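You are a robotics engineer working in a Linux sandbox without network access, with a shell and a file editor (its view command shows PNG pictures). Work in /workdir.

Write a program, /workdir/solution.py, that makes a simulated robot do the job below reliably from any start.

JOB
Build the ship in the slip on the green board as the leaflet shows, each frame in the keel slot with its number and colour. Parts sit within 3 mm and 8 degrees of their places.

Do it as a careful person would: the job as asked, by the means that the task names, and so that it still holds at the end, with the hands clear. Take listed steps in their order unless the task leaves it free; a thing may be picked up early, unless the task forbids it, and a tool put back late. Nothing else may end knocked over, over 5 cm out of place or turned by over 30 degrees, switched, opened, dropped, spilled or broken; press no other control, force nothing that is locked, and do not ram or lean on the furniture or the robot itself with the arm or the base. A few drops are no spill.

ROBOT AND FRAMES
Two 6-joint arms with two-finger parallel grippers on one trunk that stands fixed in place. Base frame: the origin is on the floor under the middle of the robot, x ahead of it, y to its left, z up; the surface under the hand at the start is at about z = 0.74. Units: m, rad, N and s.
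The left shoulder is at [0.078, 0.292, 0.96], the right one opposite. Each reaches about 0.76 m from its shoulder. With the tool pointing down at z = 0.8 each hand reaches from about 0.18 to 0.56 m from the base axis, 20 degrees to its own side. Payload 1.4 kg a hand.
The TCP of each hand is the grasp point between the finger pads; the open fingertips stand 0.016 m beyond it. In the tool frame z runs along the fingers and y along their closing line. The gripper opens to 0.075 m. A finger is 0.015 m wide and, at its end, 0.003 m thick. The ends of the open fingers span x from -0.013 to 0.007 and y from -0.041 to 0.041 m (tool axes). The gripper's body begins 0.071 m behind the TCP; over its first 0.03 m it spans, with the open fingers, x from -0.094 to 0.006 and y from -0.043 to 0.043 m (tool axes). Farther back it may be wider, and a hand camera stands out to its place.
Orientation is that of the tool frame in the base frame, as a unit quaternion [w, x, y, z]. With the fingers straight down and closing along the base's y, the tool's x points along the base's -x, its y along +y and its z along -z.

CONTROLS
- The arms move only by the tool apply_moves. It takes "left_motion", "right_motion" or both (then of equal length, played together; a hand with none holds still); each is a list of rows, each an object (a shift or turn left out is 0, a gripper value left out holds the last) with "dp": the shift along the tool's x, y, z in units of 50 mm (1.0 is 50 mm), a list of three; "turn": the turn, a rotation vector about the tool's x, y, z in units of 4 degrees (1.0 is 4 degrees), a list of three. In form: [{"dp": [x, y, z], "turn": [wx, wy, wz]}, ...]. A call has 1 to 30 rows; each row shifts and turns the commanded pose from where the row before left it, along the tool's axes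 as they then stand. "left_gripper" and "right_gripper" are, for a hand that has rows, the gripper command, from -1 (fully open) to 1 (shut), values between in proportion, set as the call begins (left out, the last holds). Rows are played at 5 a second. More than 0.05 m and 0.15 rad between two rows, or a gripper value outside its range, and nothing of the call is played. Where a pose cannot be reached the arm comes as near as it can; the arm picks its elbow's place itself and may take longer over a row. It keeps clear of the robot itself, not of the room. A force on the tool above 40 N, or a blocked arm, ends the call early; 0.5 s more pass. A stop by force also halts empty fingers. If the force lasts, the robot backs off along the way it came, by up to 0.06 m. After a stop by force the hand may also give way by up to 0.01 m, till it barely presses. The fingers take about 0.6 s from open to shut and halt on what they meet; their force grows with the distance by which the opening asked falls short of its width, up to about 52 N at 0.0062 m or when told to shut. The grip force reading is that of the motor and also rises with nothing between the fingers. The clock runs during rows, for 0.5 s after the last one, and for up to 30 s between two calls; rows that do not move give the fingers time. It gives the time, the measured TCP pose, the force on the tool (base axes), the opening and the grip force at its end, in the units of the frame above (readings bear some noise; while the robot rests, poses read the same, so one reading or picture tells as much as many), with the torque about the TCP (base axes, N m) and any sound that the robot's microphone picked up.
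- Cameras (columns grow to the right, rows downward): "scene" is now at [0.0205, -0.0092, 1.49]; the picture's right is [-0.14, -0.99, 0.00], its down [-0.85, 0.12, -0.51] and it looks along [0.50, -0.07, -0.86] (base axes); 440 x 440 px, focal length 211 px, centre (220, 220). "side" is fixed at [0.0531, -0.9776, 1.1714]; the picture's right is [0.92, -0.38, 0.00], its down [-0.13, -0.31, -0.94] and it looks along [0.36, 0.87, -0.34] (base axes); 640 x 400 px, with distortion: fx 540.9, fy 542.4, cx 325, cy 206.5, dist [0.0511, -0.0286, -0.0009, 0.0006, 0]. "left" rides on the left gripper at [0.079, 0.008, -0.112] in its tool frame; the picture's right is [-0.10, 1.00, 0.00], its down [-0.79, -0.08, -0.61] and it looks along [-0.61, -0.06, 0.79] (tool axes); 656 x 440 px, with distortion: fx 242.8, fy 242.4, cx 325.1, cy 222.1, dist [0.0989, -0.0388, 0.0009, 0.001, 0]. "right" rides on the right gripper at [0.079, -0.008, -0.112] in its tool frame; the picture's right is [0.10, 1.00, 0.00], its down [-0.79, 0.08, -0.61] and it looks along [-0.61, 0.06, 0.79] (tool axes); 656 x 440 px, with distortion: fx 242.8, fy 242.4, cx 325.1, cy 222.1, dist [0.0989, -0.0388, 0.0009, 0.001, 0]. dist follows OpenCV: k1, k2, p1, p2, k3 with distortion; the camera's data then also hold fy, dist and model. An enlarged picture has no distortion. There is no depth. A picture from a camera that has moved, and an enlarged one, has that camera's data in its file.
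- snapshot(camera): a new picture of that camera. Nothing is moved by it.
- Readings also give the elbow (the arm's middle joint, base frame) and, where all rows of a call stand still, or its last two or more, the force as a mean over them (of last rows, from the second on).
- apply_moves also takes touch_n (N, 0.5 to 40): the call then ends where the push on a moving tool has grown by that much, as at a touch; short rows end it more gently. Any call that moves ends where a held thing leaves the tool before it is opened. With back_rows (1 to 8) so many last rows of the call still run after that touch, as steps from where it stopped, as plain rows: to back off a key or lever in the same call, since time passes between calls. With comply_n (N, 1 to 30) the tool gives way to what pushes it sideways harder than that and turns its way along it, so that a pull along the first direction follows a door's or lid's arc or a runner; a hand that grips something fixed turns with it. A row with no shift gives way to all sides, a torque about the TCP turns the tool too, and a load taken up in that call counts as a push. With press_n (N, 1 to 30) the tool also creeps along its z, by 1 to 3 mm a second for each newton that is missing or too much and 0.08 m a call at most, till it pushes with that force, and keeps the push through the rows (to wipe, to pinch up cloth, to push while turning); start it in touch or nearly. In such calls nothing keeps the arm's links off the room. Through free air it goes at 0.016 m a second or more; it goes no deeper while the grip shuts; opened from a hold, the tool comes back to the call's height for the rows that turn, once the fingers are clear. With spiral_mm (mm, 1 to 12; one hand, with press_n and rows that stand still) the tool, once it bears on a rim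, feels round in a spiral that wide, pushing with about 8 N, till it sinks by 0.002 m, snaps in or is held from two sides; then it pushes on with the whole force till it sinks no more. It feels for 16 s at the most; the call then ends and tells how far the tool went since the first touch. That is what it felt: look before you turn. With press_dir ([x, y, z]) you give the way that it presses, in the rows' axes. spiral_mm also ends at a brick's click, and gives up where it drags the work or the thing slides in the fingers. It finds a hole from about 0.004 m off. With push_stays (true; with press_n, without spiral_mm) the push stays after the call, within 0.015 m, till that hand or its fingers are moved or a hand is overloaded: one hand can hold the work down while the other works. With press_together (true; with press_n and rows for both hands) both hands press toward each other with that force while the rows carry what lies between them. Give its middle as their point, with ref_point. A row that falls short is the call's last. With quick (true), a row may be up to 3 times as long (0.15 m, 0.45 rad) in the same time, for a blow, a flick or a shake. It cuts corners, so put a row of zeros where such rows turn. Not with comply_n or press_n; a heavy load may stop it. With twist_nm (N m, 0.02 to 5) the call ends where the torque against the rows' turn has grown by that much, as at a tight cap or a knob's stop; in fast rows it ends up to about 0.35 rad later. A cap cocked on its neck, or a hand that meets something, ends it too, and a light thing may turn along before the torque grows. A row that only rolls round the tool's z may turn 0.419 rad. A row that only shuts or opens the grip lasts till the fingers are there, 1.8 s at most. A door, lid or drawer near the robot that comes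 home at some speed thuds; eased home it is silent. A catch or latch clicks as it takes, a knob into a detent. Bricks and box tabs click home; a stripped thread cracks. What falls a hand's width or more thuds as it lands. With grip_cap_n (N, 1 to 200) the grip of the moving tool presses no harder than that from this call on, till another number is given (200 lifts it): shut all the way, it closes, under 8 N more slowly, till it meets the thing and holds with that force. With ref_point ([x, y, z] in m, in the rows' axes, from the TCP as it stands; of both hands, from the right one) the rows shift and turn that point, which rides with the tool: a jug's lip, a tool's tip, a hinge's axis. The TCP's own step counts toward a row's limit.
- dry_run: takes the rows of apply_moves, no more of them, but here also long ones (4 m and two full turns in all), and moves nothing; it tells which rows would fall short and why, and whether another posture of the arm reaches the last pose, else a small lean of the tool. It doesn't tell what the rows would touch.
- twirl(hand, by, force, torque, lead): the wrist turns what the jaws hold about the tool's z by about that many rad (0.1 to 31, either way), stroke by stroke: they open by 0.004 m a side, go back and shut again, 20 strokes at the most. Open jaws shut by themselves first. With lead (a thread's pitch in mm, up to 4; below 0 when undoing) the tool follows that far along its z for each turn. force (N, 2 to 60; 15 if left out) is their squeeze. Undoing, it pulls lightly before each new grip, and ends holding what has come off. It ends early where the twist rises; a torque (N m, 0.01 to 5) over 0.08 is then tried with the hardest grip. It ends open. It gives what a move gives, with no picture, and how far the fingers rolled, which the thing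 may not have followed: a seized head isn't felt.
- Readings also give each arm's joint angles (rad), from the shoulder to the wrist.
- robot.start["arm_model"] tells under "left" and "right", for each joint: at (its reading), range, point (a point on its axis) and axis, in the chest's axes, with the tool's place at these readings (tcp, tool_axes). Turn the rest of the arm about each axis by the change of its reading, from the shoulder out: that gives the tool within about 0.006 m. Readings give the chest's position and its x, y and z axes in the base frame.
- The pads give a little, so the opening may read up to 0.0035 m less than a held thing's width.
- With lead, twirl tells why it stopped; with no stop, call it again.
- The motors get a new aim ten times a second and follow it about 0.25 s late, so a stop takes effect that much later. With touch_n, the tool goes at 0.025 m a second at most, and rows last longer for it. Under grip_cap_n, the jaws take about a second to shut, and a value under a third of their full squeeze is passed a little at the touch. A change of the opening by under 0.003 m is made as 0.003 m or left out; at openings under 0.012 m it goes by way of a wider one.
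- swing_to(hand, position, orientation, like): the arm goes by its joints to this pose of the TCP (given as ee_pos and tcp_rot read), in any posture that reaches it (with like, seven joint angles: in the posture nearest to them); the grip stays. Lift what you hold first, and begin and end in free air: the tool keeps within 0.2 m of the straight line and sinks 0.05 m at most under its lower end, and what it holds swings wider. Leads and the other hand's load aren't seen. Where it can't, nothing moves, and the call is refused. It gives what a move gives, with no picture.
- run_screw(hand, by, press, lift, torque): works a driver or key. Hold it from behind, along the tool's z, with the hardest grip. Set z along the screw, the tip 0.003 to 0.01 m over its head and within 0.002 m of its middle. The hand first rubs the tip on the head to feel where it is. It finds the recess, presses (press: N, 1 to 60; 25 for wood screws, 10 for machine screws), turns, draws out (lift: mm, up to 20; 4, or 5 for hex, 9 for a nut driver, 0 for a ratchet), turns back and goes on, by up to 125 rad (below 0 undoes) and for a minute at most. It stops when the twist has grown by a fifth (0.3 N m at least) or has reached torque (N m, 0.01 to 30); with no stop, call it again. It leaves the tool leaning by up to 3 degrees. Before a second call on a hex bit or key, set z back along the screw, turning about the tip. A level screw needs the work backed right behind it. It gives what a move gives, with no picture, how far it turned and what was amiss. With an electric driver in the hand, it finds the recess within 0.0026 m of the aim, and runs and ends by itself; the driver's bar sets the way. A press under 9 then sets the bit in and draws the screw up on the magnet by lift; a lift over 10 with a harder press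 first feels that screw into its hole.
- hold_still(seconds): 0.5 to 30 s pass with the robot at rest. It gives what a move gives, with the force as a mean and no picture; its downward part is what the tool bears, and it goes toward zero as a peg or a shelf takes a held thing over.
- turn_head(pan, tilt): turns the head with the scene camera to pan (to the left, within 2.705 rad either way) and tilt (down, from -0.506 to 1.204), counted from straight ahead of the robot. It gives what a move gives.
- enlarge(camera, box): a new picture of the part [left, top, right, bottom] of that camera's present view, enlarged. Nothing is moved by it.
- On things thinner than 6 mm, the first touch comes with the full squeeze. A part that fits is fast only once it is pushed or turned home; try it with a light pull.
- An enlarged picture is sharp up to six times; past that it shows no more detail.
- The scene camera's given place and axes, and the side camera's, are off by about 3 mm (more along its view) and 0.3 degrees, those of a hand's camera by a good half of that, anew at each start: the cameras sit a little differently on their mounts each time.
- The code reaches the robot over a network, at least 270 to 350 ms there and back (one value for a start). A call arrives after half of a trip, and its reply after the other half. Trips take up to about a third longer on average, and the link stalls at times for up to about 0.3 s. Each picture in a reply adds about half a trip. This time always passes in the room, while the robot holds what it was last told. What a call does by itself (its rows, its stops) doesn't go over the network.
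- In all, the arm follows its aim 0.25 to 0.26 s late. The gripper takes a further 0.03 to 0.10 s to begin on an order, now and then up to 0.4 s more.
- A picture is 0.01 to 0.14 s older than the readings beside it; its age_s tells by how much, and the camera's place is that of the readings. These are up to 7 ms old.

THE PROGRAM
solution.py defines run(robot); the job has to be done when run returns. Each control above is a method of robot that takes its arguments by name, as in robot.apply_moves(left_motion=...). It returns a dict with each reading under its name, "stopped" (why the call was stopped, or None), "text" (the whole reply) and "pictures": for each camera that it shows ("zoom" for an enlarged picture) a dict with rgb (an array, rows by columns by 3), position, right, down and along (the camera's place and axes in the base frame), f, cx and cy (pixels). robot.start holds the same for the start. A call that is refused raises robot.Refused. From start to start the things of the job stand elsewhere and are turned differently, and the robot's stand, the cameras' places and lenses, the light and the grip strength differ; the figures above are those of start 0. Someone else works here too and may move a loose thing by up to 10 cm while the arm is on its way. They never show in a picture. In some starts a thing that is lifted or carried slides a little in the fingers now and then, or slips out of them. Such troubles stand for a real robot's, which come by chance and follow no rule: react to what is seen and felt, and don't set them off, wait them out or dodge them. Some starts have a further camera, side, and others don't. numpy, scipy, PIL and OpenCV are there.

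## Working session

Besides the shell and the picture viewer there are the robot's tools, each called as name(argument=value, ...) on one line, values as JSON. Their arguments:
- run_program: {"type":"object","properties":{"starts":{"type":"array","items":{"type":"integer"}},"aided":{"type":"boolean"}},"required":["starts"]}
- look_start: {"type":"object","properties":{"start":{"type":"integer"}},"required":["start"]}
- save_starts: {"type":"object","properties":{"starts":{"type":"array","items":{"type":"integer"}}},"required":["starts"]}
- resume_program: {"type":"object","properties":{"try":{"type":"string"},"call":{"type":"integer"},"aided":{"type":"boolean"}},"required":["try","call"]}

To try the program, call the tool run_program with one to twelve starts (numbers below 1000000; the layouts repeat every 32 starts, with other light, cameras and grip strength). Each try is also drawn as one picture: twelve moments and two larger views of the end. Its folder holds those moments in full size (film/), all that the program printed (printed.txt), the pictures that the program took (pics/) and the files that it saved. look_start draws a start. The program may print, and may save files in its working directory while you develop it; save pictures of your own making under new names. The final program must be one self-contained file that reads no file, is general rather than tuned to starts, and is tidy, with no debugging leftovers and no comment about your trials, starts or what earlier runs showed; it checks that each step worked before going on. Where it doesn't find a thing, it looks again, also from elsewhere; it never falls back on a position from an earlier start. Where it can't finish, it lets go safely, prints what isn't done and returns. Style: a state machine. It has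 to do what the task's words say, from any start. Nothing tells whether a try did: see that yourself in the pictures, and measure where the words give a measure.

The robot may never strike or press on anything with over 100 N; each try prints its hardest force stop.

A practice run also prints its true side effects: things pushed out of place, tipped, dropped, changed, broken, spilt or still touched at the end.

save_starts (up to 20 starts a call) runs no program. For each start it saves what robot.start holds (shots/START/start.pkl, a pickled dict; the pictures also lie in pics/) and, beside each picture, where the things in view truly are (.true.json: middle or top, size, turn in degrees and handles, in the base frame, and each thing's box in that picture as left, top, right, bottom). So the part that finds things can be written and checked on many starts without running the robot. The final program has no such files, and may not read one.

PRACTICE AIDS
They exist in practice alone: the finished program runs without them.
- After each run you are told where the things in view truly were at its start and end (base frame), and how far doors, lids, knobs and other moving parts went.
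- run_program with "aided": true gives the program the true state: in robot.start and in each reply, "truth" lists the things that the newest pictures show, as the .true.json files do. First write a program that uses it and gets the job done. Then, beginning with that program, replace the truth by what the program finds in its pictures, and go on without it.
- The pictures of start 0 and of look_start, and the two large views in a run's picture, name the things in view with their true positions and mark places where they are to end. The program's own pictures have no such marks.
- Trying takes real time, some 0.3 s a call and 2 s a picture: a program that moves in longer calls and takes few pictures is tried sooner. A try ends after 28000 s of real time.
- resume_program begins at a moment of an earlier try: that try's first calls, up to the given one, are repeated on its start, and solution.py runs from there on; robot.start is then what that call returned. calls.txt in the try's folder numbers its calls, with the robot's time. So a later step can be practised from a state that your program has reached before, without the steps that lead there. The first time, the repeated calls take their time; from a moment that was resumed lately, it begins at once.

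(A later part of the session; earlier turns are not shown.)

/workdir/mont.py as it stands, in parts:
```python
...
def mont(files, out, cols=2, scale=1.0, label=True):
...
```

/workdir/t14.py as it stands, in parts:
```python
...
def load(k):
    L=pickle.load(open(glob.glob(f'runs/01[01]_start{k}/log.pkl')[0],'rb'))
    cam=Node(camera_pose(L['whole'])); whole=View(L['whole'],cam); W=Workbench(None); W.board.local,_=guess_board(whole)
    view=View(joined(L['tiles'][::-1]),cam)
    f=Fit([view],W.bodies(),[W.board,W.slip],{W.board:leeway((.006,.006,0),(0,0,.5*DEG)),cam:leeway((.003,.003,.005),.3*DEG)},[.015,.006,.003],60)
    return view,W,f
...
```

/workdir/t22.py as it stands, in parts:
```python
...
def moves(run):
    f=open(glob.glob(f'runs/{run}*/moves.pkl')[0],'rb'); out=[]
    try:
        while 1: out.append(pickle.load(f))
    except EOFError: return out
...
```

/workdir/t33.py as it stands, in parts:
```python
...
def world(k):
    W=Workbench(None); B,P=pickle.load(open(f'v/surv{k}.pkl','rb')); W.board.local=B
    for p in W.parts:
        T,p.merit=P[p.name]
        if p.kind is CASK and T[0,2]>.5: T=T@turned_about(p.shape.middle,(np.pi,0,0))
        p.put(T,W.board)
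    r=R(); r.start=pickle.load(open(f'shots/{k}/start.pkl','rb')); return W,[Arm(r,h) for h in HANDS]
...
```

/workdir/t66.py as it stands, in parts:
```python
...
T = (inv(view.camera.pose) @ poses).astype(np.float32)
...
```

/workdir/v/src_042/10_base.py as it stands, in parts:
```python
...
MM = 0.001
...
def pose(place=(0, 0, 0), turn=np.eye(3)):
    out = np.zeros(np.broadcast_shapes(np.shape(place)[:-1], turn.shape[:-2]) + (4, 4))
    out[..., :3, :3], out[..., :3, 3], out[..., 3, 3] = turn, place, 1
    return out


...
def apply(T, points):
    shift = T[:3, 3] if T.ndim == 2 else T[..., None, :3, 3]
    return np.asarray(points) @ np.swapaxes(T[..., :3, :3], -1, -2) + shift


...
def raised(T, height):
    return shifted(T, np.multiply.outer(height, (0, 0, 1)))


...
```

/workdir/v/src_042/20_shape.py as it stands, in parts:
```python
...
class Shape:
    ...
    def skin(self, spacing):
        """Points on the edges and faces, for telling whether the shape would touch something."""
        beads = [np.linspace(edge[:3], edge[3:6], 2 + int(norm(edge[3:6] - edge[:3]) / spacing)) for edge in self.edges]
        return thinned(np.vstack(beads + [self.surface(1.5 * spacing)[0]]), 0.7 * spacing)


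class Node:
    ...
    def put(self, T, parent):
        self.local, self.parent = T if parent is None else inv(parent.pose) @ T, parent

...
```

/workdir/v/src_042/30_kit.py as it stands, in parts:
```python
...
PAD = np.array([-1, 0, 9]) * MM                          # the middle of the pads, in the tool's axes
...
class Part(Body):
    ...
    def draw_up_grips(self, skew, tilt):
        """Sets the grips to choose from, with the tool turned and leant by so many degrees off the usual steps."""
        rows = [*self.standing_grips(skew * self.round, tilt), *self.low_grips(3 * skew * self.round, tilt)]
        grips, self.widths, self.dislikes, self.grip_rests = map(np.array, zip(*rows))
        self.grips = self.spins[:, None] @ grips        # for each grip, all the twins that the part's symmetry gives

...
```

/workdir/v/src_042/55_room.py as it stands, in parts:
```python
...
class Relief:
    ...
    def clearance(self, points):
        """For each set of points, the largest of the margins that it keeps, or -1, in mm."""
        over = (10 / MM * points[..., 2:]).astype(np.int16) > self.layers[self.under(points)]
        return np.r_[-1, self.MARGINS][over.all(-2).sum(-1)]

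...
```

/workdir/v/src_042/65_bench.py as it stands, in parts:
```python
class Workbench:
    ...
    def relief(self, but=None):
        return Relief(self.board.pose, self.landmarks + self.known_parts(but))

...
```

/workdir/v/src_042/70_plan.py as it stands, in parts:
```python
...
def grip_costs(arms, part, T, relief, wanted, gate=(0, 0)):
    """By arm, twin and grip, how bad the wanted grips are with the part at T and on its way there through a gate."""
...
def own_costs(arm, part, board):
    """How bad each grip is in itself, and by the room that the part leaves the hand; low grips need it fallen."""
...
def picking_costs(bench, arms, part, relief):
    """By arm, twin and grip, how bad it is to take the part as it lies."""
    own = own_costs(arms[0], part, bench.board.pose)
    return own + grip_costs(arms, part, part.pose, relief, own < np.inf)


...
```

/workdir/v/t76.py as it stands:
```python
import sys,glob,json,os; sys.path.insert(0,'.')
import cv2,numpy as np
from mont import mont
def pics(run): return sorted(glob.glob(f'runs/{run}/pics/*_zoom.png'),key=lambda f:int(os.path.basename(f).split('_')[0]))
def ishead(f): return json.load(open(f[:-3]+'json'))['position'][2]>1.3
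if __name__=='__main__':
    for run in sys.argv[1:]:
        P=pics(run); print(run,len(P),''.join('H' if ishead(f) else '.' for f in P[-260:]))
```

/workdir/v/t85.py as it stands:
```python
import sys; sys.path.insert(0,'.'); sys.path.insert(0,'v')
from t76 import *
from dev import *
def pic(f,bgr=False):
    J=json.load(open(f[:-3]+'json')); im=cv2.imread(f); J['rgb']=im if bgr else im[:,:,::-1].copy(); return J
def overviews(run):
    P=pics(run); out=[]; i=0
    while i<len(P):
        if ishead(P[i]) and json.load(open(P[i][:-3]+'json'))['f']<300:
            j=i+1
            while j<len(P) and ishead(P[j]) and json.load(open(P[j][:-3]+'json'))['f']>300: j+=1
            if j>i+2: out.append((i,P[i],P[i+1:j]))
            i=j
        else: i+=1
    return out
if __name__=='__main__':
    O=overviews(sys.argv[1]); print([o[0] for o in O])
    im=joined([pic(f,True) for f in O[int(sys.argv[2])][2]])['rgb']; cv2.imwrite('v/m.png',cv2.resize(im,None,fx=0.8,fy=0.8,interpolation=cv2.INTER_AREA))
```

run_program(starts=[144,146,135])

```text
start 144: the program ran to its end; ended at 1651 s after 721 calls; force stops 0; side effects: none; picture: runs/043_start144/film.png
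truly, at the start (base frame, m): plywood keel middle [0.23, 0.004, 0.783], turned -90.0 degrees; number one frame middle [0.27, 0.369, 0.773], turned -90.0 degrees; number two frame middle [0.41, 0.323, 0.773], turned -90.0 degrees; number three frame middle [0.27, 0.277, 0.773], turned -90.0 degrees; number four frame middle [0.41, 0.415, 0.773], turned -90.0 degrees; number five frame middle [0.27, 0.415, 0.773], turned -90.0 degrees; number six frame middle [0.41, 0.277, 0.773], turned -90.0 degrees; number seven frame middle [0.27, 0.323, 0.773], turned -90.0 degrees; number eight frame middle [0.41, 0.369, 0.773], turned -90.0 degrees; number nine frame middle [0.41, 0.231, 0.773], turned -90.0 degrees; aft deck middle [0.483, -0.357, 0.755], turned 113.0 degrees; fore deck middle [0.313, -0.412, 0.755], turned -93.0 degrees; white deckhouse middle [0.185, -0.179, 0.759], turned -32.0 degrees; cargo grating middle [0.193, -0.038, 0.755], turned -59.0 degrees; brass capstan middle [0.266, -0.137, 0.756], turned -24.0 degrees; water cask middle [0.278, 0.037, 0.755], turned 119.0 degrees
truly, at the end (base frame, m): plywood keel middle [0.371, -0.001, 0.797], turned -90.0 degrees; number one frame middle [0.371, 0.135, 0.803], turned -90.0 degrees; number two frame middle [0.371, 0.105, 0.803], turned -90.0 degrees; number three frame middle [0.371, 0.075, 0.803], turned -90.0 degrees; number four frame middle [0.371, 0.045, 0.803], turned -90.0 degrees; number five frame middle [0.371, 0.015, 0.803], turned -90.0 degrees; number six frame middle [0.371, -0.015, 0.803], turned -90.0 degrees; number seven frame middle [0.371, -0.045, 0.803], turned -90.0 degrees; number eight frame middle [0.372, -0.075, 0.803], turned -90.0 degrees; number nine frame middle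 [0.372, -0.105, 0.803], turned -90.0 degrees; aft deck middle [0.371, 0.094, 0.831], turned -90.0 degrees; fore deck middle [0.371, -0.061, 0.831], turned -90.0 degrees; white deckhouse middle [0.371, 0.101, 0.839], turned -89.0 degrees; cargo grating middle [0.371, -0.031, 0.835], turned -90.0 degrees; brass capstan middle [0.371, -0.097, 0.836], turned -103.0 degrees; water cask middle [0.346, 0.041, 0.835], turned 160.0 degrees
inspect: the fore mast leans by 4.1 mm
The ship is built.

start 146: the program ran to its end; ended at 1710 s after 736 calls; force stops 0; side effects: none; picture: runs/043_start146/film.png
truly, at the start (base frame, m): plywood keel middle [0.38, -0.046, 0.783], turned -90.0 degrees; number one frame middle [0.42, 0.319, 0.773], turned -90.0 degrees; number two frame middle [0.56, 0.273, 0.773], turned -90.0 degrees; number three frame middle [0.42, 0.227, 0.773], turned -90.0 degrees; number four frame middle [0.56, 0.365, 0.773], turned -90.0 degrees; number five frame middle [0.42, 0.365, 0.773], turned -90.0 degrees; number six frame middle [0.56, 0.227, 0.773], turned -90.0 degrees; number seven frame middle [0.42, 0.273, 0.773], turned -90.0 degrees; number eight frame middle [0.56, 0.319, 0.773], turned -90.0 degrees; number nine frame middle [0.56, 0.181, 0.773], turned -90.0 degrees; aft deck middle [0.59, -0.377, 0.755], turned -74.0 degrees; fore deck middle [0.41, -0.418, 0.755], turned -31.0 degrees; white deckhouse middle [0.427, 0.017, 0.759], turned -142.0 degrees; cargo grating middle [0.378, -0.317, 0.755], turned 2.0 degrees; brass capstan middle [0.336, -0.136, 0.756], turned -113.0 degrees; water cask middle [0.627, -0.186, 0.755], turned 162.0 degrees
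truly, at the end (base frame, m): plywood keel middle [0.52, -0.051, 0.797], turned -90.0 degrees; number one frame middle [0.52, 0.084, 0.803], turned -90.0 degrees; number two frame middle [0.52, 0.055, 0.803], turned -90.0 degrees; number three frame middle [0.52, 0.025, 0.803], turned -90.0 degrees; number four frame middle [0.52, -0.005, 0.803], turned -90.0 degrees; number five frame middle [0.52, -0.035, 0.803], turned -90.0 degrees; number six frame middle [0.52, -0.065, 0.803], turned -90.0 degrees; number seven frame middle [0.52, -0.095, 0.803], turned -90.0 degrees; number eight frame middle [0.52, -0.125, 0.803], turned -90.0 degrees; number nine frame middle [0.52, -0.155, 0.803], turned -90.0 degrees; aft deck middle [0.52, 0.044, 0.831], turned -90.0 degrees; fore deck middle [0.52, -0.111, 0.831], turned -90.0 degrees; white deckhouse middle [0.52, 0.051, 0.839], turned 90.0 degrees; cargo grating middle [0.519, -0.081, 0.835], turned 180.0 degrees; brass capstan middle [0.519, -0.147, 0.836], turned 128.0 degrees; water cask middle [0.495, -0.009, 0.835], turned -87.0 degrees
check: the fore mast sits 3.6 mm and 2.7 degrees off
inspect: the fore mast leans by 3.5 mm
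inspect: the aft mast leans by 4.5 mm
inspect: the fore mast leans by 8.1 mm
inspect: the fore mast leans by 4.8 mm
The ship is built.

start 135: the program ran to its end; ended at 1468 s after 485 calls; force stops 0; side effects: none; picture: runs/043_start135/film.png
truly, at the start (base frame, m): plywood keel middle [0.23, -0.096, 0.783], turned -90.0 degrees; number one frame middle [0.27, 0.269, 0.773], turned -90.0 degrees; number two frame middle [0.41, 0.223, 0.773], turned -90.0 degrees; number three frame middle [0.27, 0.177, 0.773], turned -90.0 degrees; number four frame middle [0.41, 0.315, 0.773], turned -90.0 degrees; number five frame middle [0.27, 0.315, 0.773], turned -90.0 degrees; number six frame middle [0.41, 0.177, 0.773], turned -90.0 degrees; number seven frame middle [0.27, 0.223, 0.773], turned -90.0 degrees; number eight frame middle [0.41, 0.269, 0.773], turned -90.0 degrees; number nine frame middle [0.41, 0.131, 0.773], turned -90.0 degrees; aft deck middle [0.469, -0.395, 0.755], turned 144.0 degrees; fore deck middle [0.33, -0.398, 0.755], turned -90.0 degrees; white deckhouse middle [0.167, -0.471, 0.759], turned -155.0 degrees; cargo grating middle [0.333, -0.272, 0.755], turned -97.0 degrees; brass capstan middle [0.418, -0.268, 0.756], turned -173.0 degrees; water cask middle [0.315, 0.118, 0.755], turned -32.0 degrees
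truly, at the end (base frame, m): plywood keel middle [0.418, -0.083, 0.786], turned -93.0 degrees; number one frame middle [0.433, 0.052, 0.778], turned -93.0 degrees; number two frame middle [0.431, 0.022, 0.78], turned -93.0 degrees; number three frame middle [0.43, -0.007, 0.783], turned -93.0 degrees; number four frame middle [0.429, -0.037, 0.785], turned -94.0 degrees; number five frame middle [0.428, -0.067, 0.788], turned -93.0 degrees; number six frame middle [0.41, 0.177, 0.773], turned -90.0 degrees; number seven frame middle [0.27, 0.223, 0.773], turned -90.0 degrees; number eight frame middle [0.41, 0.269, 0.773], turned -90.0 degrees; number nine frame middle [0.41, 0.131, 0.773], turned -90.0 degrees; aft deck middle [0.469, -0.395, 0.755], turned 144.0 degrees; fore deck middle [0.33, -0.398, 0.755], turned -90.0 degrees; white deckhouse middle [0.167, -0.471, 0.759], turned -155.0 degrees; cargo grating middle [0.333, -0.272, 0.755], turned -97.0 degrees; brass capstan middle [0.299, -0.231, 0.756], turned -170.0 degrees; water cask middle [0.315, 0.118, 0.755], turned -32.0 degrees
comb: the right camera does not make out the board
comb: the right camera does not make out the board
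comb: the right camera does not make out the board
comb: the right camera does not make out the board
comb: the right camera does not make out the board
Not done: frame 5, frame 6, frame 7, frame 8, frame 9, aft deck, fore deck, deckhouse, grating, far cask, near cask, capstan, aft mast, fore mast
```

```bash
cd /workdir; python3 - <<'EOF'
import sys; sys.path.insert(0,'.'); sys.path.insert(0,'v')
from t85 import *
run='043_start135'; O=overviews(run); print([o[0] for o in O]); P=pics(run)
i=O[1][0]; F=P[i-24:i]
for f in F:
    J=json.load(open(f[:-3]+'json')); print(os.path.basename(f),np.round(np.array(J['position'])*1000,1),np.round(J['along'],2),round(J['f']))
mont([f for f in F if json.load(open(f[:-3]+'json'))['f']>240][-16:],'v/m.png',4,0.66)
EOF
```

```text
[1, 132, 161, 190, 219, 248, 277]
242_zoom.png [264.4 328.9 894.7] [ 0.89 -0.09 -0.45] 232
244_zoom.png [264.3 328.6 854.9] [ 0.89 -0.1  -0.44] 797
247_zoom.png [262.3 328.7 887.6] [ 0.89 -0.1  -0.45] 797
249_zoom.png [226.3 -38.1 947.8] [ 0.9  -0.1  -0.42] 538
250_zoom.png [225.9 -38.3 947.8] [ 0.9  -0.1  -0.42] 232
253_zoom.png [225.9 -37.6 939.1] [ 0.9  -0.1  -0.43] 569
255_zoom.png [226.3 -37.8 937.3] [ 0.9  -0.1  -0.42] 572
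257_zoom.png [227.3 -37.7 920.5] [ 0.9  -0.1  -0.42] 625
259_zoom.png [226.9 -38.  904.2] [ 0.9  -0.1  -0.42] 692
261_zoom.png [226.1 -37.6 886.2] [ 0.9  -0.1  -0.42] 798
265_zoom.png [227.  -35.7 924.1] [ 0.9  -0.09 -0.43] 789
268_zoom.png [160.4 327.8 936.5] [ 0.66 -0.09 -0.74] 751
269_zoom.png [160.4 327.9 936.5] [ 0.66 -0.09 -0.74] 232
271_zoom.png [158.  329.4 896.5] [ 0.67 -0.1  -0.74] 688
274_zoom.png [156.2 330.  929.7] [ 0.66 -0.1  -0.74] 688
276_zoom.png [258.7 -68.4 989.2] [ 0.69 -0.1  -0.72] 552
277_zoom.png [258.7 -68.4 989.1] [ 0.69 -0.1  -0.72] 232
279_zoom.png [259.7 -66.8 978.2] [ 0.68 -0.09 -0.73] 574
282_zoom.png [260.2 -67.5 960.5] [ 0.68 -0.09 -0.73] 612
284_zoom.png [259.1 -67.7 940.4] [ 0.68 -0.1  -0.73] 652
286_zoom.png [257.7 -66.2 926. ] [ 0.69 -0.11 -0.72] 684
290_zoom.png [258.1 -64.9 962. ] [ 0.68 -0.1  -0.73] 750
291_zoom.png [258.2 -64.9 962.1] [ 0.68 -0.1  -0.73] 232
292_zoom.png [258.2 -65.  962.2] [ 0.68 -0.1  -0.73] 232
```

View /workdir/v/m.png

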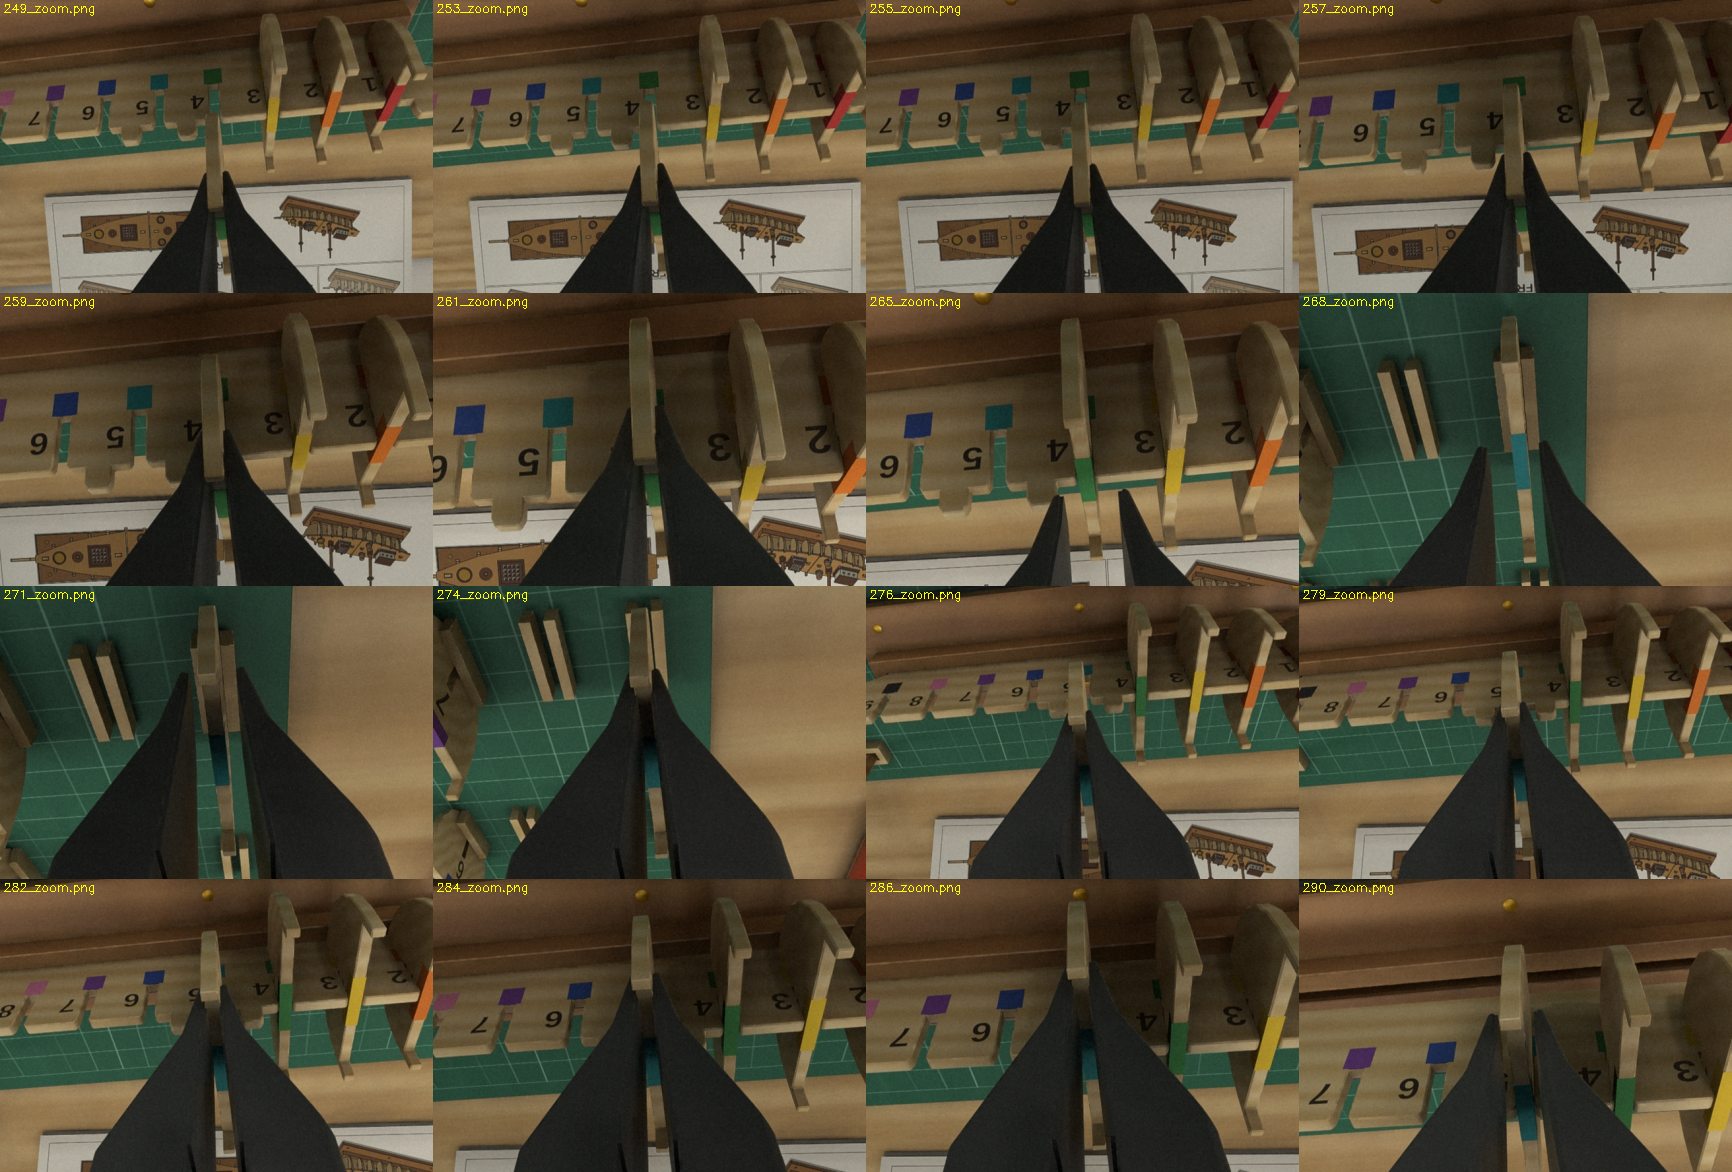

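```bash
cd /workdir; sed -n '/^def keel_shape/,/^def aft_deck_shape/p' src/30_kit.py; cat > v/t92.py <<'EOF'
import sys; sys.path.insert(0,'.'); sys.path.insert(0,'v')
from t33 import *
np.set_printoptions(linewidth=250)
W,arms=world(7)
for p in W.parts[:5]: p.put(p.host.pose@p.seat,p.host); p.seated=True
p=W.parts[5]; rel=W.relief(but=p); arm=arms[0]; seat=p.host.pose@p.seat
own=own_costs(arm,p,W.board.pose); C=grip_costs(arms,p,seat,rel,own<np.inf,p.kind.gates[0]); pick=picking_costs(W,arms,p,rel)
tot=(C+pick)[0,0]
for i in np.argsort(tot)[:14]:
    g=p.grips[0,i]; T=seat@g
    print(f'{tot[i]:.1f} own {own[i]:.1f} put {C[0,0,i]:.1f}',apply(g,PAD)/MM,f'lean {np.degrees(np.arcsin(-g[2,0])):.0f}',T[:3,0],[int(rel.clearance(apply(raised(T,-d*MM),arm.skin(0.015)))) for d in range(0,9)], apply(T,arm.camera.local[:3,3])/MM)
EOF
OMP_NUM_THREADS=1 python3 v/t92.py; sed -n '268,284p' runs/043_start135/calls.txt | tr '\n' ';'
```

```text
def keel_shape():
    top = KEEL_TOP
    cuts = [(slot_y(n), [(4, top), (2.8, top - 2), (2.8, 37.8)]) for n in BANDS]
    cuts += [(y, [(4.8, top), (4.8, 68.2), (3.7, 70.2)]) for y in (135, 15, -15, -135)]
    outline = [(-130, 2), (-128.5, 0), (128.5, 0), (130, 2), (130, 13), (134, 36.5), (154, 45.5), (160, top)]
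    for y, half in sorted(cuts, reverse=True):
        outline += [(y + a, z) for a, z in mirrored(half)]
    outline += [(-160, top), (-160, 68), (-191, 76), (-191, 71.5), (-165, 64), (-156, 42), (-145, 24), (-130, 15)]
    shape = Shape().prism(outline, 0, -2.5, 2.5, PLY)
    for n, colour in BANDS.items():
        shape.box((-2.6, 2.6), (slot_y(n) - 5, slot_y(n) + 5), (26.7, 37.7), colour)
    return shape.done()


def frame_shape(number):
    w, fullness = FRAME_WIDTH[number] / 2, FRAME_FULLNESS[number]
    lean = np.array([(0.427 * w, 1.48), (0.688 * w, 8.99), (0.859 * w, 18.13), (0.964 * w, 28.1), (w, 38.2)])
    full = np.array([(0.601 * w, 1.34), (0.794 * w, 6.23), (0.911 * w, 14.63), (0.978 * w, 25.64), (w, 37.8)])
    half = [(2.75, 22.3), (2.75, 2), (3.9, 0), *(lean + fullness * (full - lean)),
            (w, 56), (w - 2.7, 56), (w - 3.4, 54), (w - 3.4, 46)]
    shape = Shape().prism(mirrored(half), 1, -2.52, 2.52, PLY)
    return shape.box((-13, 13), (-2.62, 2.62), (40.1, 46.2), BANDS[number]).done()


def deck_shape(side, holes, hatch_y, hatch_half, socket_y, rings):
    shape = Shape().prism(mirrored(side), 2, 0, DECK_TOP, PLANK, [rectangle(2.76, 5.3, y) for y in holes])
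    shape.prism(rectangle(18.45, hatch_half + 3.05, hatch_y), 2, DECK_TOP, 12.9, WALNUT,
                [rectangle(15.4, hatch_half, hatch_y)])
    for centre, inner, outer, top in [((0, socket_y), 4.25, 7.46, 19.9)] + rings:
        shape.lathe([(outer, DECK_TOP), (outer, top), (inner, top), (inner, DECK_TOP)], WALNUT, centre)
    return shape.done()


def fore_deck_shape():
    side = [(39, 74), (35.4, 45), (31.5, 15), (26, -15), (17, -45), (5.7, -76.5)]
    return deck_shape(side, (60, -60), 29, 15.4, -7, [((0, -37), 8.95, 10.9, 8.9)])


def aft_deck_shape():
8.0 own 2.7 put 2.9 [20.  0. 40.] lean 14 [-0.97  0.   -0.24] [5, 5, 5, 3, 3, 3, 3, 3, 3] [280.46 -79.19 912.57]
8.7 own 2.8 put 3.5 [23.  0. 40.] lean 14 [-0.97  0.   -0.24] [5, 5, 5, 5, 5, 5, 5, 5, 5] [283.46 -79.19 912.57]
11.9 own 2.6 put 6.5 [17.  0. 40.] lean 14 [-0.97  0.   -0.24] [2, 2, 2, 2, 2, 2, 1, 1, 1] [277.46 -79.18 912.57]
inf own inf put inf [43.3  -8.32 58.  ] lean 53 [ 0.   0.6 -0.8] [-1, -1, -1, -1, -1, -1, -1, -1, -1] [ 401.92 -144.36  696.55]
inf own inf put inf [43.3  -9.82 58.  ] lean 53 [ 0.   0.6 -0.8] [-1, -1, -1, -1, -1, -1, -1, -1, -1] [ 401.92 -145.86  696.55]
inf own inf put inf [43.3  -8.39 57.49] lean 50 [ 0.    0.64 -0.77] [-1, -1, -1, -1, -1, -1, -1, -1, -1] [ 401.94 -137.23  693.69]
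inf own inf put inf [43.3  -9.89 57.49] lean 50 [ 0.    0.64 -0.77] [-1, -1, -1, -1, -1, -1, -1, -1, -1] [ 401.93 -138.73  693.69]
inf own inf put inf [43.3  -8.43 56.98] lean 47 [ 0.    0.68 -0.73] [-1, -1, -1, -1, -1, -1, -1, -1, -1] [ 401.95 -129.96  691.21]
inf own inf put inf [43.3  -9.93 56.98] lean 47 [ 0.    0.68 -0.73] [-1, -1, -1, -1, -1, -1, -1, -1, -1] [ 401.95 -131.46  691.21]
inf own inf put inf [43.3  -8.43 56.13] lean 42 [ 0.    0.74 -0.67] [-1, -1, -1, -1, -1, -1, -1, -1, -1] [ 401.98 -117.6   687.92]
inf own inf put inf [43.3  -9.93 56.13] lean 42 [ 0.    0.74 -0.67] [-1, -1, -1, -1, -1, -1, -1, -1, -1] [ 401.97 -119.1   687.92]
inf own inf put inf [43.3  -5.48 58.25] lean 90 [-0. -0. -1.] [-1, -1, -1, -1, -1, -1, -1, -1, -1] [ 401.79 -213.68  753.43]
inf own inf put inf [43.3  -6.98 58.25] lean 90 [-0. -0. -1.] [-1, -1, -1, -1, -1, -1, -1, -1, -1] [ 401.78 -215.18  753.43]
inf own inf put inf [43.3  -7.06 61.5 ] lean 75 [ 0.    0.26 -0.97] [-1, -1, -1, -1, -1, -1, -1, -1, -1] [ 401.83 -190.56  728.15]
268 641.0 s apply_moves;269 641.4 s enlarge;270 641.9 s enlarge;271 653.9 s apply_moves;272 654.2 s enlarge;273 654.7 s enlarge;274 657.7 s apply_moves;275 660.4 s apply_moves;276 662.8 s apply_moves;277 663.1 s enlarge;278 663.5 s enlarge;279 675.3 s apply_moves;280 675.6 s enlarge;281 676.1 s enlarge;282 687.0 s apply_moves;283 687.3 s enlarge;284 687.8 s enlarge;
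```

```bash
cd /workdir; cat > v/t93.py <<'EOF'
import pickle,glob,numpy as np,collections
out=[]
for f in sorted(glob.glob('runs/03[3-8]_*/moves.pkl')):
    last={}
    with open(f,'rb') as h:
        while True:
            try: n,k,kw,r=pickle.load(h)
            except Exception: break
            if k!='apply_moves': continue
            for hand in ('left','right'):
                g=kw.get(hand+'_gripper')
                if g is not None:
                    want=(1-g)/2*75
                    if last.get(hand)==0 and want>0 and len(kw[hand+'_motion'])==4: out.append((want,r[hand+'_grip_width']*1000,r[hand+'_grasp_force'],f.split('/')[1],n))
                    last[hand]=want
A=np.array([o[:3] for o in out]); print(len(A))
for w in np.unique(A[:,0].round()):
    s=A[A[:,0].round()==w]; print(w,len(s),np.percentile(s[:,1]-s[:,0],[0,1,10,50,90,100]).round(1),np.percentile(s[:,2],[0,10,50,90,100]).round(1))
for o in sorted(out,key=lambda o:o[1]-o[0])[:14]: print(o)
EOF
python3 v/t93.py
```

```text
813
15.0 520 [-0.6 -0.5 -0.1  0.1  0.4  0.6] [0.  0.  0.1 0.1 0.2]
24.0 89 [-0.6 -0.6 -0.4  0.   0.4  0.6] [0.  0.  0.1 0.1 0.2]
25.0 90 [-0.4 -0.4 -0.4 -0.2  0.1  0.1] [0.  0.  0.1 0.1 0.2]
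27.0 35 [-0.6 -0.6 -0.4  0.4  0.6  0.6] [0.  0.  0.1 0.1 0.2]
40.0 38 [-0.2 -0.2 -0.2 -0.1  0.   0. ] [0.  0.  0.1 0.1 0.2]
44.0 18 [-0.2 -0.2 -0.1 -0.   0.1  0.2] [0.  0.  0.1 0.1 0.1]
60.0 23 [-0.2 -0.2 -0.2  0.   0.1  0.1] [0.  0.  0.1 0.1 0.2]
(27.000000000000004, 26.4, 0.1, '036_start68', 588)
(15.0, 14.4, 0.0, '035_start57', 613)
(24.0, 23.400000000000002, 0.0, '036_start68', 542)
(24.0, 23.400000000000002, 0.0, '038_start67', 601)
(27.000000000000004, 26.5, 0.0, '037_start87', 553)
(27.000000000000004, 26.5, 0.1, '038_start74', 566)
(24.0, 23.5, 0.1, '035_start40', 499)
(24.0, 23.5, 0.1, '036_start64', 533)
(24.0, 23.5, 0.1, '036_start66', 638)
(24.0, 23.5, 0.0, '036_start70', 531)
(24.0, 23.5, 0.0, '036_start88', 846)
(24.0, 23.5, 0.1, '036_start89', 489)
(15.0, 14.5, 0.0, '036_start89', 604)
(15.0, 14.5, 0.1, '036_start89', 621)
```

```bash
cd /workdir; cat >> v/t92.py <<'EOF'
print()
for tilt in (0,-2.3,2.3):
    p.draw_up_grips(0,tilt); own=own_costs(arm,p,W.board.pose); C=grip_costs(arms,p,seat,rel,own<np.inf,p.kind.gates[0]); pick=picking_costs(W,arms,p,rel); print('tilt',tilt,'best pick',pick.min())
    for i,g in enumerate(p.grips[0]):
        T=seat@g; lean=np.degrees(np.arcsin(-g[2,0]))
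        if p.grip_rests[i]==0 and T[0,0]<0 and -3<lean<17 and abs(apply(g,PAD)[0])>0.016 and (apply(g,PAD)[0]<0 or lean>10):
            print(f'pick {pick[0,0,i]:.1f} put {C[0,0,i]:.1f}',apply(g,PAD)/MM,f'lean {lean:.0f}',[int(rel.clearance(apply(raised(T,-d*MM),arm.skin(0.015)))) for d in range(0,7)], apply(T,arm.camera.local[:3,3])/MM, (T@arm.camera.local)[:3,2])
EOF
OMP_NUM_THREADS=1 python3 v/t92.py | tail -n +15; grep -h "plan frame 5" runs/03[3-8]*/log.txt | awk '{print $4,$6,$8,$9,$10,$11,$12,$13}' | sed 's/\[ */[/' | sort | uniq -c | sort -k3 -n | tail -40
```

```text
tilt 0 best pick 3.0586092939678258
pick 3.6 put inf [-17.   0.  40.] lean -0 [-1, -1, -1, -1, -1, -1, -1] [270.3  -79.17 935.4 ] [ 0.61 -0.06 -0.79]
pick 8.7 put inf [-17.   0.  40.] lean 7 [-1, -1, -1, -1, -1, -1, -1] [256.18 -79.14 924.81] [ 0.7  -0.06 -0.71]
pick inf put inf [-17.   0.  40.] lean 14 [0, 0, 0, -1, -1, -1, -1] [243.46 -79.12 912.57] [ 0.78 -0.06 -0.62]
pick 5.5 put 6.5 [17.  0. 40.] lean 14 [2, 2, 2, 2, 2, 2, 1] [277.46 -79.18 912.57] [ 0.78 -0.06 -0.62]
pick 4.4 put inf [-20.   0.  40.] lean -0 [-1, -1, -1, -1, -1, -1, -1] [267.3  -79.16 935.4 ] [ 0.61 -0.06 -0.79]
pick 15.2 put inf [-20.   0.  40.] lean 7 [0, 0, 0, -1, -1, -1, -1] [253.18 -79.13 924.81] [ 0.7  -0.06 -0.71]
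pick inf put 5.3 [-20.   0.  40.] lean 14 [2, 2, 2, 1, 1, 0, 0] [240.46 -79.11 912.57] [ 0.78 -0.06 -0.62]
pick 5.2 put 2.9 [20.  0. 40.] lean 14 [5, 5, 5, 3, 3, 3, 3] [280.46 -79.19 912.57] [ 0.78 -0.06 -0.62]
pick 5.2 put inf [-23.   0.  40.] lean -0 [0, 0, -1, -1, -1, -1, -1] [264.3  -79.16 935.4 ] [ 0.61 -0.06 -0.79]
pick inf put 6.2 [-23.   0.  40.] lean 7 [2, 2, 1, 1, 1, 1, 0] [250.18 -79.13 924.81] [ 0.7  -0.06 -0.71]
pick inf put 2.8 [-23.   0.  40.] lean 14 [3, 3, 3, 3, 3, 3, 2] [237.46 -79.1  912.57] [ 0.78 -0.06 -0.62]
pick 5.1 put 3.5 [23.  0. 40.] lean 14 [5, 5, 5, 5, 5, 5, 5] [283.46 -79.19 912.57] [ 0.78 -0.06 -0.62]
tilt -2.3 best pick 3.113225
pick 3.2 put inf [-17.   0.  40.] lean -2 [-1, -1, -1, -1, -1, -1, -1] [275.21 -79.18 938.49] [ 0.58 -0.06 -0.81]
pick 5.9 put inf [-17.   0.  40.] lean 5 [-1, -1, -1, -1, -1, -1, -1] [260.68 -79.15 928.47] [ 0.67 -0.06 -0.74]
pick inf put inf [-17.   0.  40.] lean 12 [0, 0, -1, -1, -1, -1, -1] [247.48 -79.12 916.76] [ 0.76 -0.06 -0.65]
pick 4.5 put 6.7 [17.  0. 40.] lean 12 [3, 2, 2, 2, 2, 2, 2] [281.48 -79.19 916.76] [ 0.76 -0.06 -0.65]
pick 3.6 put inf [-20.   0.  40.] lean -2 [-1, -1, -1, -1, -1, -1, -1] [272.21 -79.17 938.49] [ 0.58 -0.06 -0.81]
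pick 6.8 put inf [-20.   0.  40.] lean 5 [0, -1, -1, -1, -1, -1, -1] [257.68 -79.14 928.47] [ 0.67 -0.06 -0.74]
pick inf put 5.5 [-20.   0.  40.] lean 12 [2, 1, 1, 0, 0, 0, -1] [244.48 -79.12 916.76] [ 0.76 -0.06 -0.65]
pick 4.6 put 6.8 [20.  0. 40.] lean 12 [5, 5, 5, 5, 3, 3, 3] [284.48 -79.2  916.76] [ 0.76 -0.06 -0.65]
pick 4.2 put inf [-23.   0.  40.] lean -2 [-1, -1, -1, -1, -1, -1, -1] [269.21 -79.17 938.49] [ 0.58 -0.06 -0.81]
pick 9.4 put 11.2 [-23.   0.  40.] lean 5 [1, 1, 0, 0, 0, 0, -1] [254.68 -79.14 928.47] [ 0.67 -0.06 -0.74]
pick inf put 2.9 [-23.   0.  40.] lean 12 [3, 3, 3, 2, 2, 2, 1] [241.48 -79.11 916.76] [ 0.76 -0.06 -0.65]
pick 4.6 put inf [23.  0. 40.] lean 12 [8, 5, 5, 5, 5, 5, 5] [287.48 -79.2  916.76] [ 0.76 -0.06 -0.65]
tilt 2.3 best pick 3.4552249999999995
pick 4.7 put inf [-17.   0.  40.] lean 2 [-1, -1, -1, -1, -1, -1, -1] [265.52 -79.16 932.11] [ 0.64 -0.06 -0.76]
pick inf put inf [-17.   0.  40.] lean 9 [-1, -1, -1, -1, -1, -1, -1] [251.84 -79.13 920.96] [ 0.73 -0.06 -0.68]
pick inf put 9.2 [-17.   0.  40.] lean 16 [1, 1, 0, 0, -1, -1, -1] [239.62 -79.11 908.23] [ 0.81 -0.06 -0.59]
pick 10.7 put 10.0 [17.  0. 40.] lean 16 [1, 1, 1, 1, 1, 1, 1] [273.62 -79.18 908.23] [ 0.81 -0.06 -0.59]
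pick 5.5 put inf [-20.   0.  40.] lean 2 [-1, -1, -1, -1, -1, -1, -1] [262.52 -79.15 932.11] [ 0.64 -0.06 -0.76]
pick inf put 9.8 [-20.   0.  40.] lean 9 [1, 1, 0, 0, 0, -1, -1] [248.84 -79.13 920.96] [ 0.73 -0.06 -0.68]
pick inf put 2.7 [-20.   0.  40.] lean 16 [3, 2, 2, 2, 2, 1, 1] [236.62 -79.1  908.23] [ 0.81 -0.06 -0.59]
pick 10.5 put 3.6 [20.  0. 40.] lean 16 [3, 3, 3, 3, 3, 3, 3] [276.62 -79.18 908.23] [ 0.81 -0.06 -0.59]
pick 6.4 put inf [-23.   0.  40.] lean 2 [1, 0, 0, -1, -1, -1, -1] [259.52 -79.15 932.11] [ 0.64 -0.06 -0.76]
pick inf put 3.2 [-23.   0.  40.] lean 9 [3, 3, 2, 2, 1, 1, 1] [245.84 -79.12 920.96] [ 0.73 -0.06 -0.68]
pick inf put 1.1 [-23.   0.  40.] lean 16 [5, 5, 3, 3, 3, 3, 3] [233.62 -79.1  908.23] [ 0.81 -0.06 -0.59]
pick 10.2 put 2.2 [23.  0. 40.] lean 16 [5, 5, 5, 5, 5, 5, 5] [279.62 -79.19 908.23] [ 0.81 -0.06 -0.59]
      4 left 1.9 [-23. 0. 40.] lean 28 to
      1 left 2.0 [-20. 0. 40.] lean 35 to
      1 left 2.1 [-20. 0. 40.] lean 35 to
      1 left 2.2 [-23. 0. 40.] lean 28 to
      2 left 2.2 [-20. 0. 40.] lean 35 to
      1 left 2.3 [-23. 0. 40.] lean 28 to
      1 left 2.4 [-20. 0. 40.] lean 35 to
      2 left 2.4 [-17. 0. 40.] lean 28 to
      2 left 2.5 [-20. 0. 40.] lean 21 to
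      1 left 2.8 [-20. 0. 40.] lean 35 to
      1 left 2.8 [-20. 0. 40.] lean 42 to
      1 left 2.9 [-20. 0. 40.] lean 35 to
      1 left 3.1 [-20. 0. 40.] lean 42 to
      1 left 3.3 [-20. 0. 40.] lean 49 to
      2 right 3.3 [-23. 0. 40.] lean 21 to
      3 left 3.4 [-20. 0. 40.] lean 49 to
      1 left 3.5 [-23. 0. 40.] lean 28 to
      1 left 3.6 [23. 0. 40.] lean 7 to
      5 left 3.7 [23. 0. 40.] lean 21 to
      1 left 3.9 [23. 0. 40.] lean 7 to
      1 left 4.0 [-23. 0. 40.] lean 28 to
      1 right 4.2 [23. 0. 40.] lean 21 to
      1 right 4.3 [23. 0. 40.] lean 21 to
      2 right 4.4 [23. 0. 40.] lean 21 to
      1 left 7.1 [-17. 0. 40.] lean 42 to
      1 left 7.6 [-17. 0. 40.] lean 42 to
      1 left 12.8 [-14. 0. 40.] lean 28 to
      1 left 12.8 [-23. 0. 40.] lean 7 to
      1 left 12.9 [-14. 0. 40.] lean 28 to
      1 left 14.0 [-14. 0. 40.] lean 7 to
      1 left 14.1 [-14. 0. 40.] lean 7 to
      1 left 14.6 [-14. 0. 40.] lean 7 to
      2 left 14.7 [-14. 0. 40.] lean 7 to
      1 left 14.8 [-14. 0. 40.] lean 7 to
```

```bash
cd /workdir && wc -l src/*.py && grep -n "def " src/80_build.py | head -100
```

```text
     7 src/00_doc.py
   109 src/10_base.py
   149 src/20_shape.py
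   329 src/30_kit.py
   340 src/40_vision.py
   265 src/50_arm.py
   124 src/55_room.py
   130 src/60_find.py
   170 src/65_bench.py
   194 src/70_plan.py
   494 src/80_build.py
  2311 total
8:    def __init__(self, robot):
20:    def run(self):
34:    def prepare(self):
41:    def survey(self):
46:    def choose(self):
65:    def calibrate(self):
85:    def approach(self):
97:    def grasp(self):
125:    def carry(self):
134:    def line_up(self):
145:    def work_in(self):
180:    def straighten(self):
195:    def release(self):
206:    def check(self):
224:    def inspect(self):
238:    def look_closer(self):
250:    def seek(self):
257:    def comb(self):
275:    def recover(self):
296:    def set_down(self):
304:    def let_go(self):
316:    def finish(self):
321:    def go(self, arm, T, opening=None):
330:    def park(self, arms):
336:    def take(self, arm):
341:    def hover(self):
347:    def ends(self):
351:    def gaps(self):
355:    def depth(self):
360:    def caught(self, misses=0):
366:    def bias(self):
370:    def groping(self, misses):
377:    def tool_at(self, gate):
382:    def pressed(self, level, pushes, gaps):
390:    def holds(self):
395:    def look(self, views, subjects, reach=0.0):
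420:    def take_bearings(self, steady, doubt):
433:    def look_at_loose(self, shift):
454:    def look_at_load(self, slack=0, with_place=True):
484:def squeezed(part, grip):
493:def run(robot):
```

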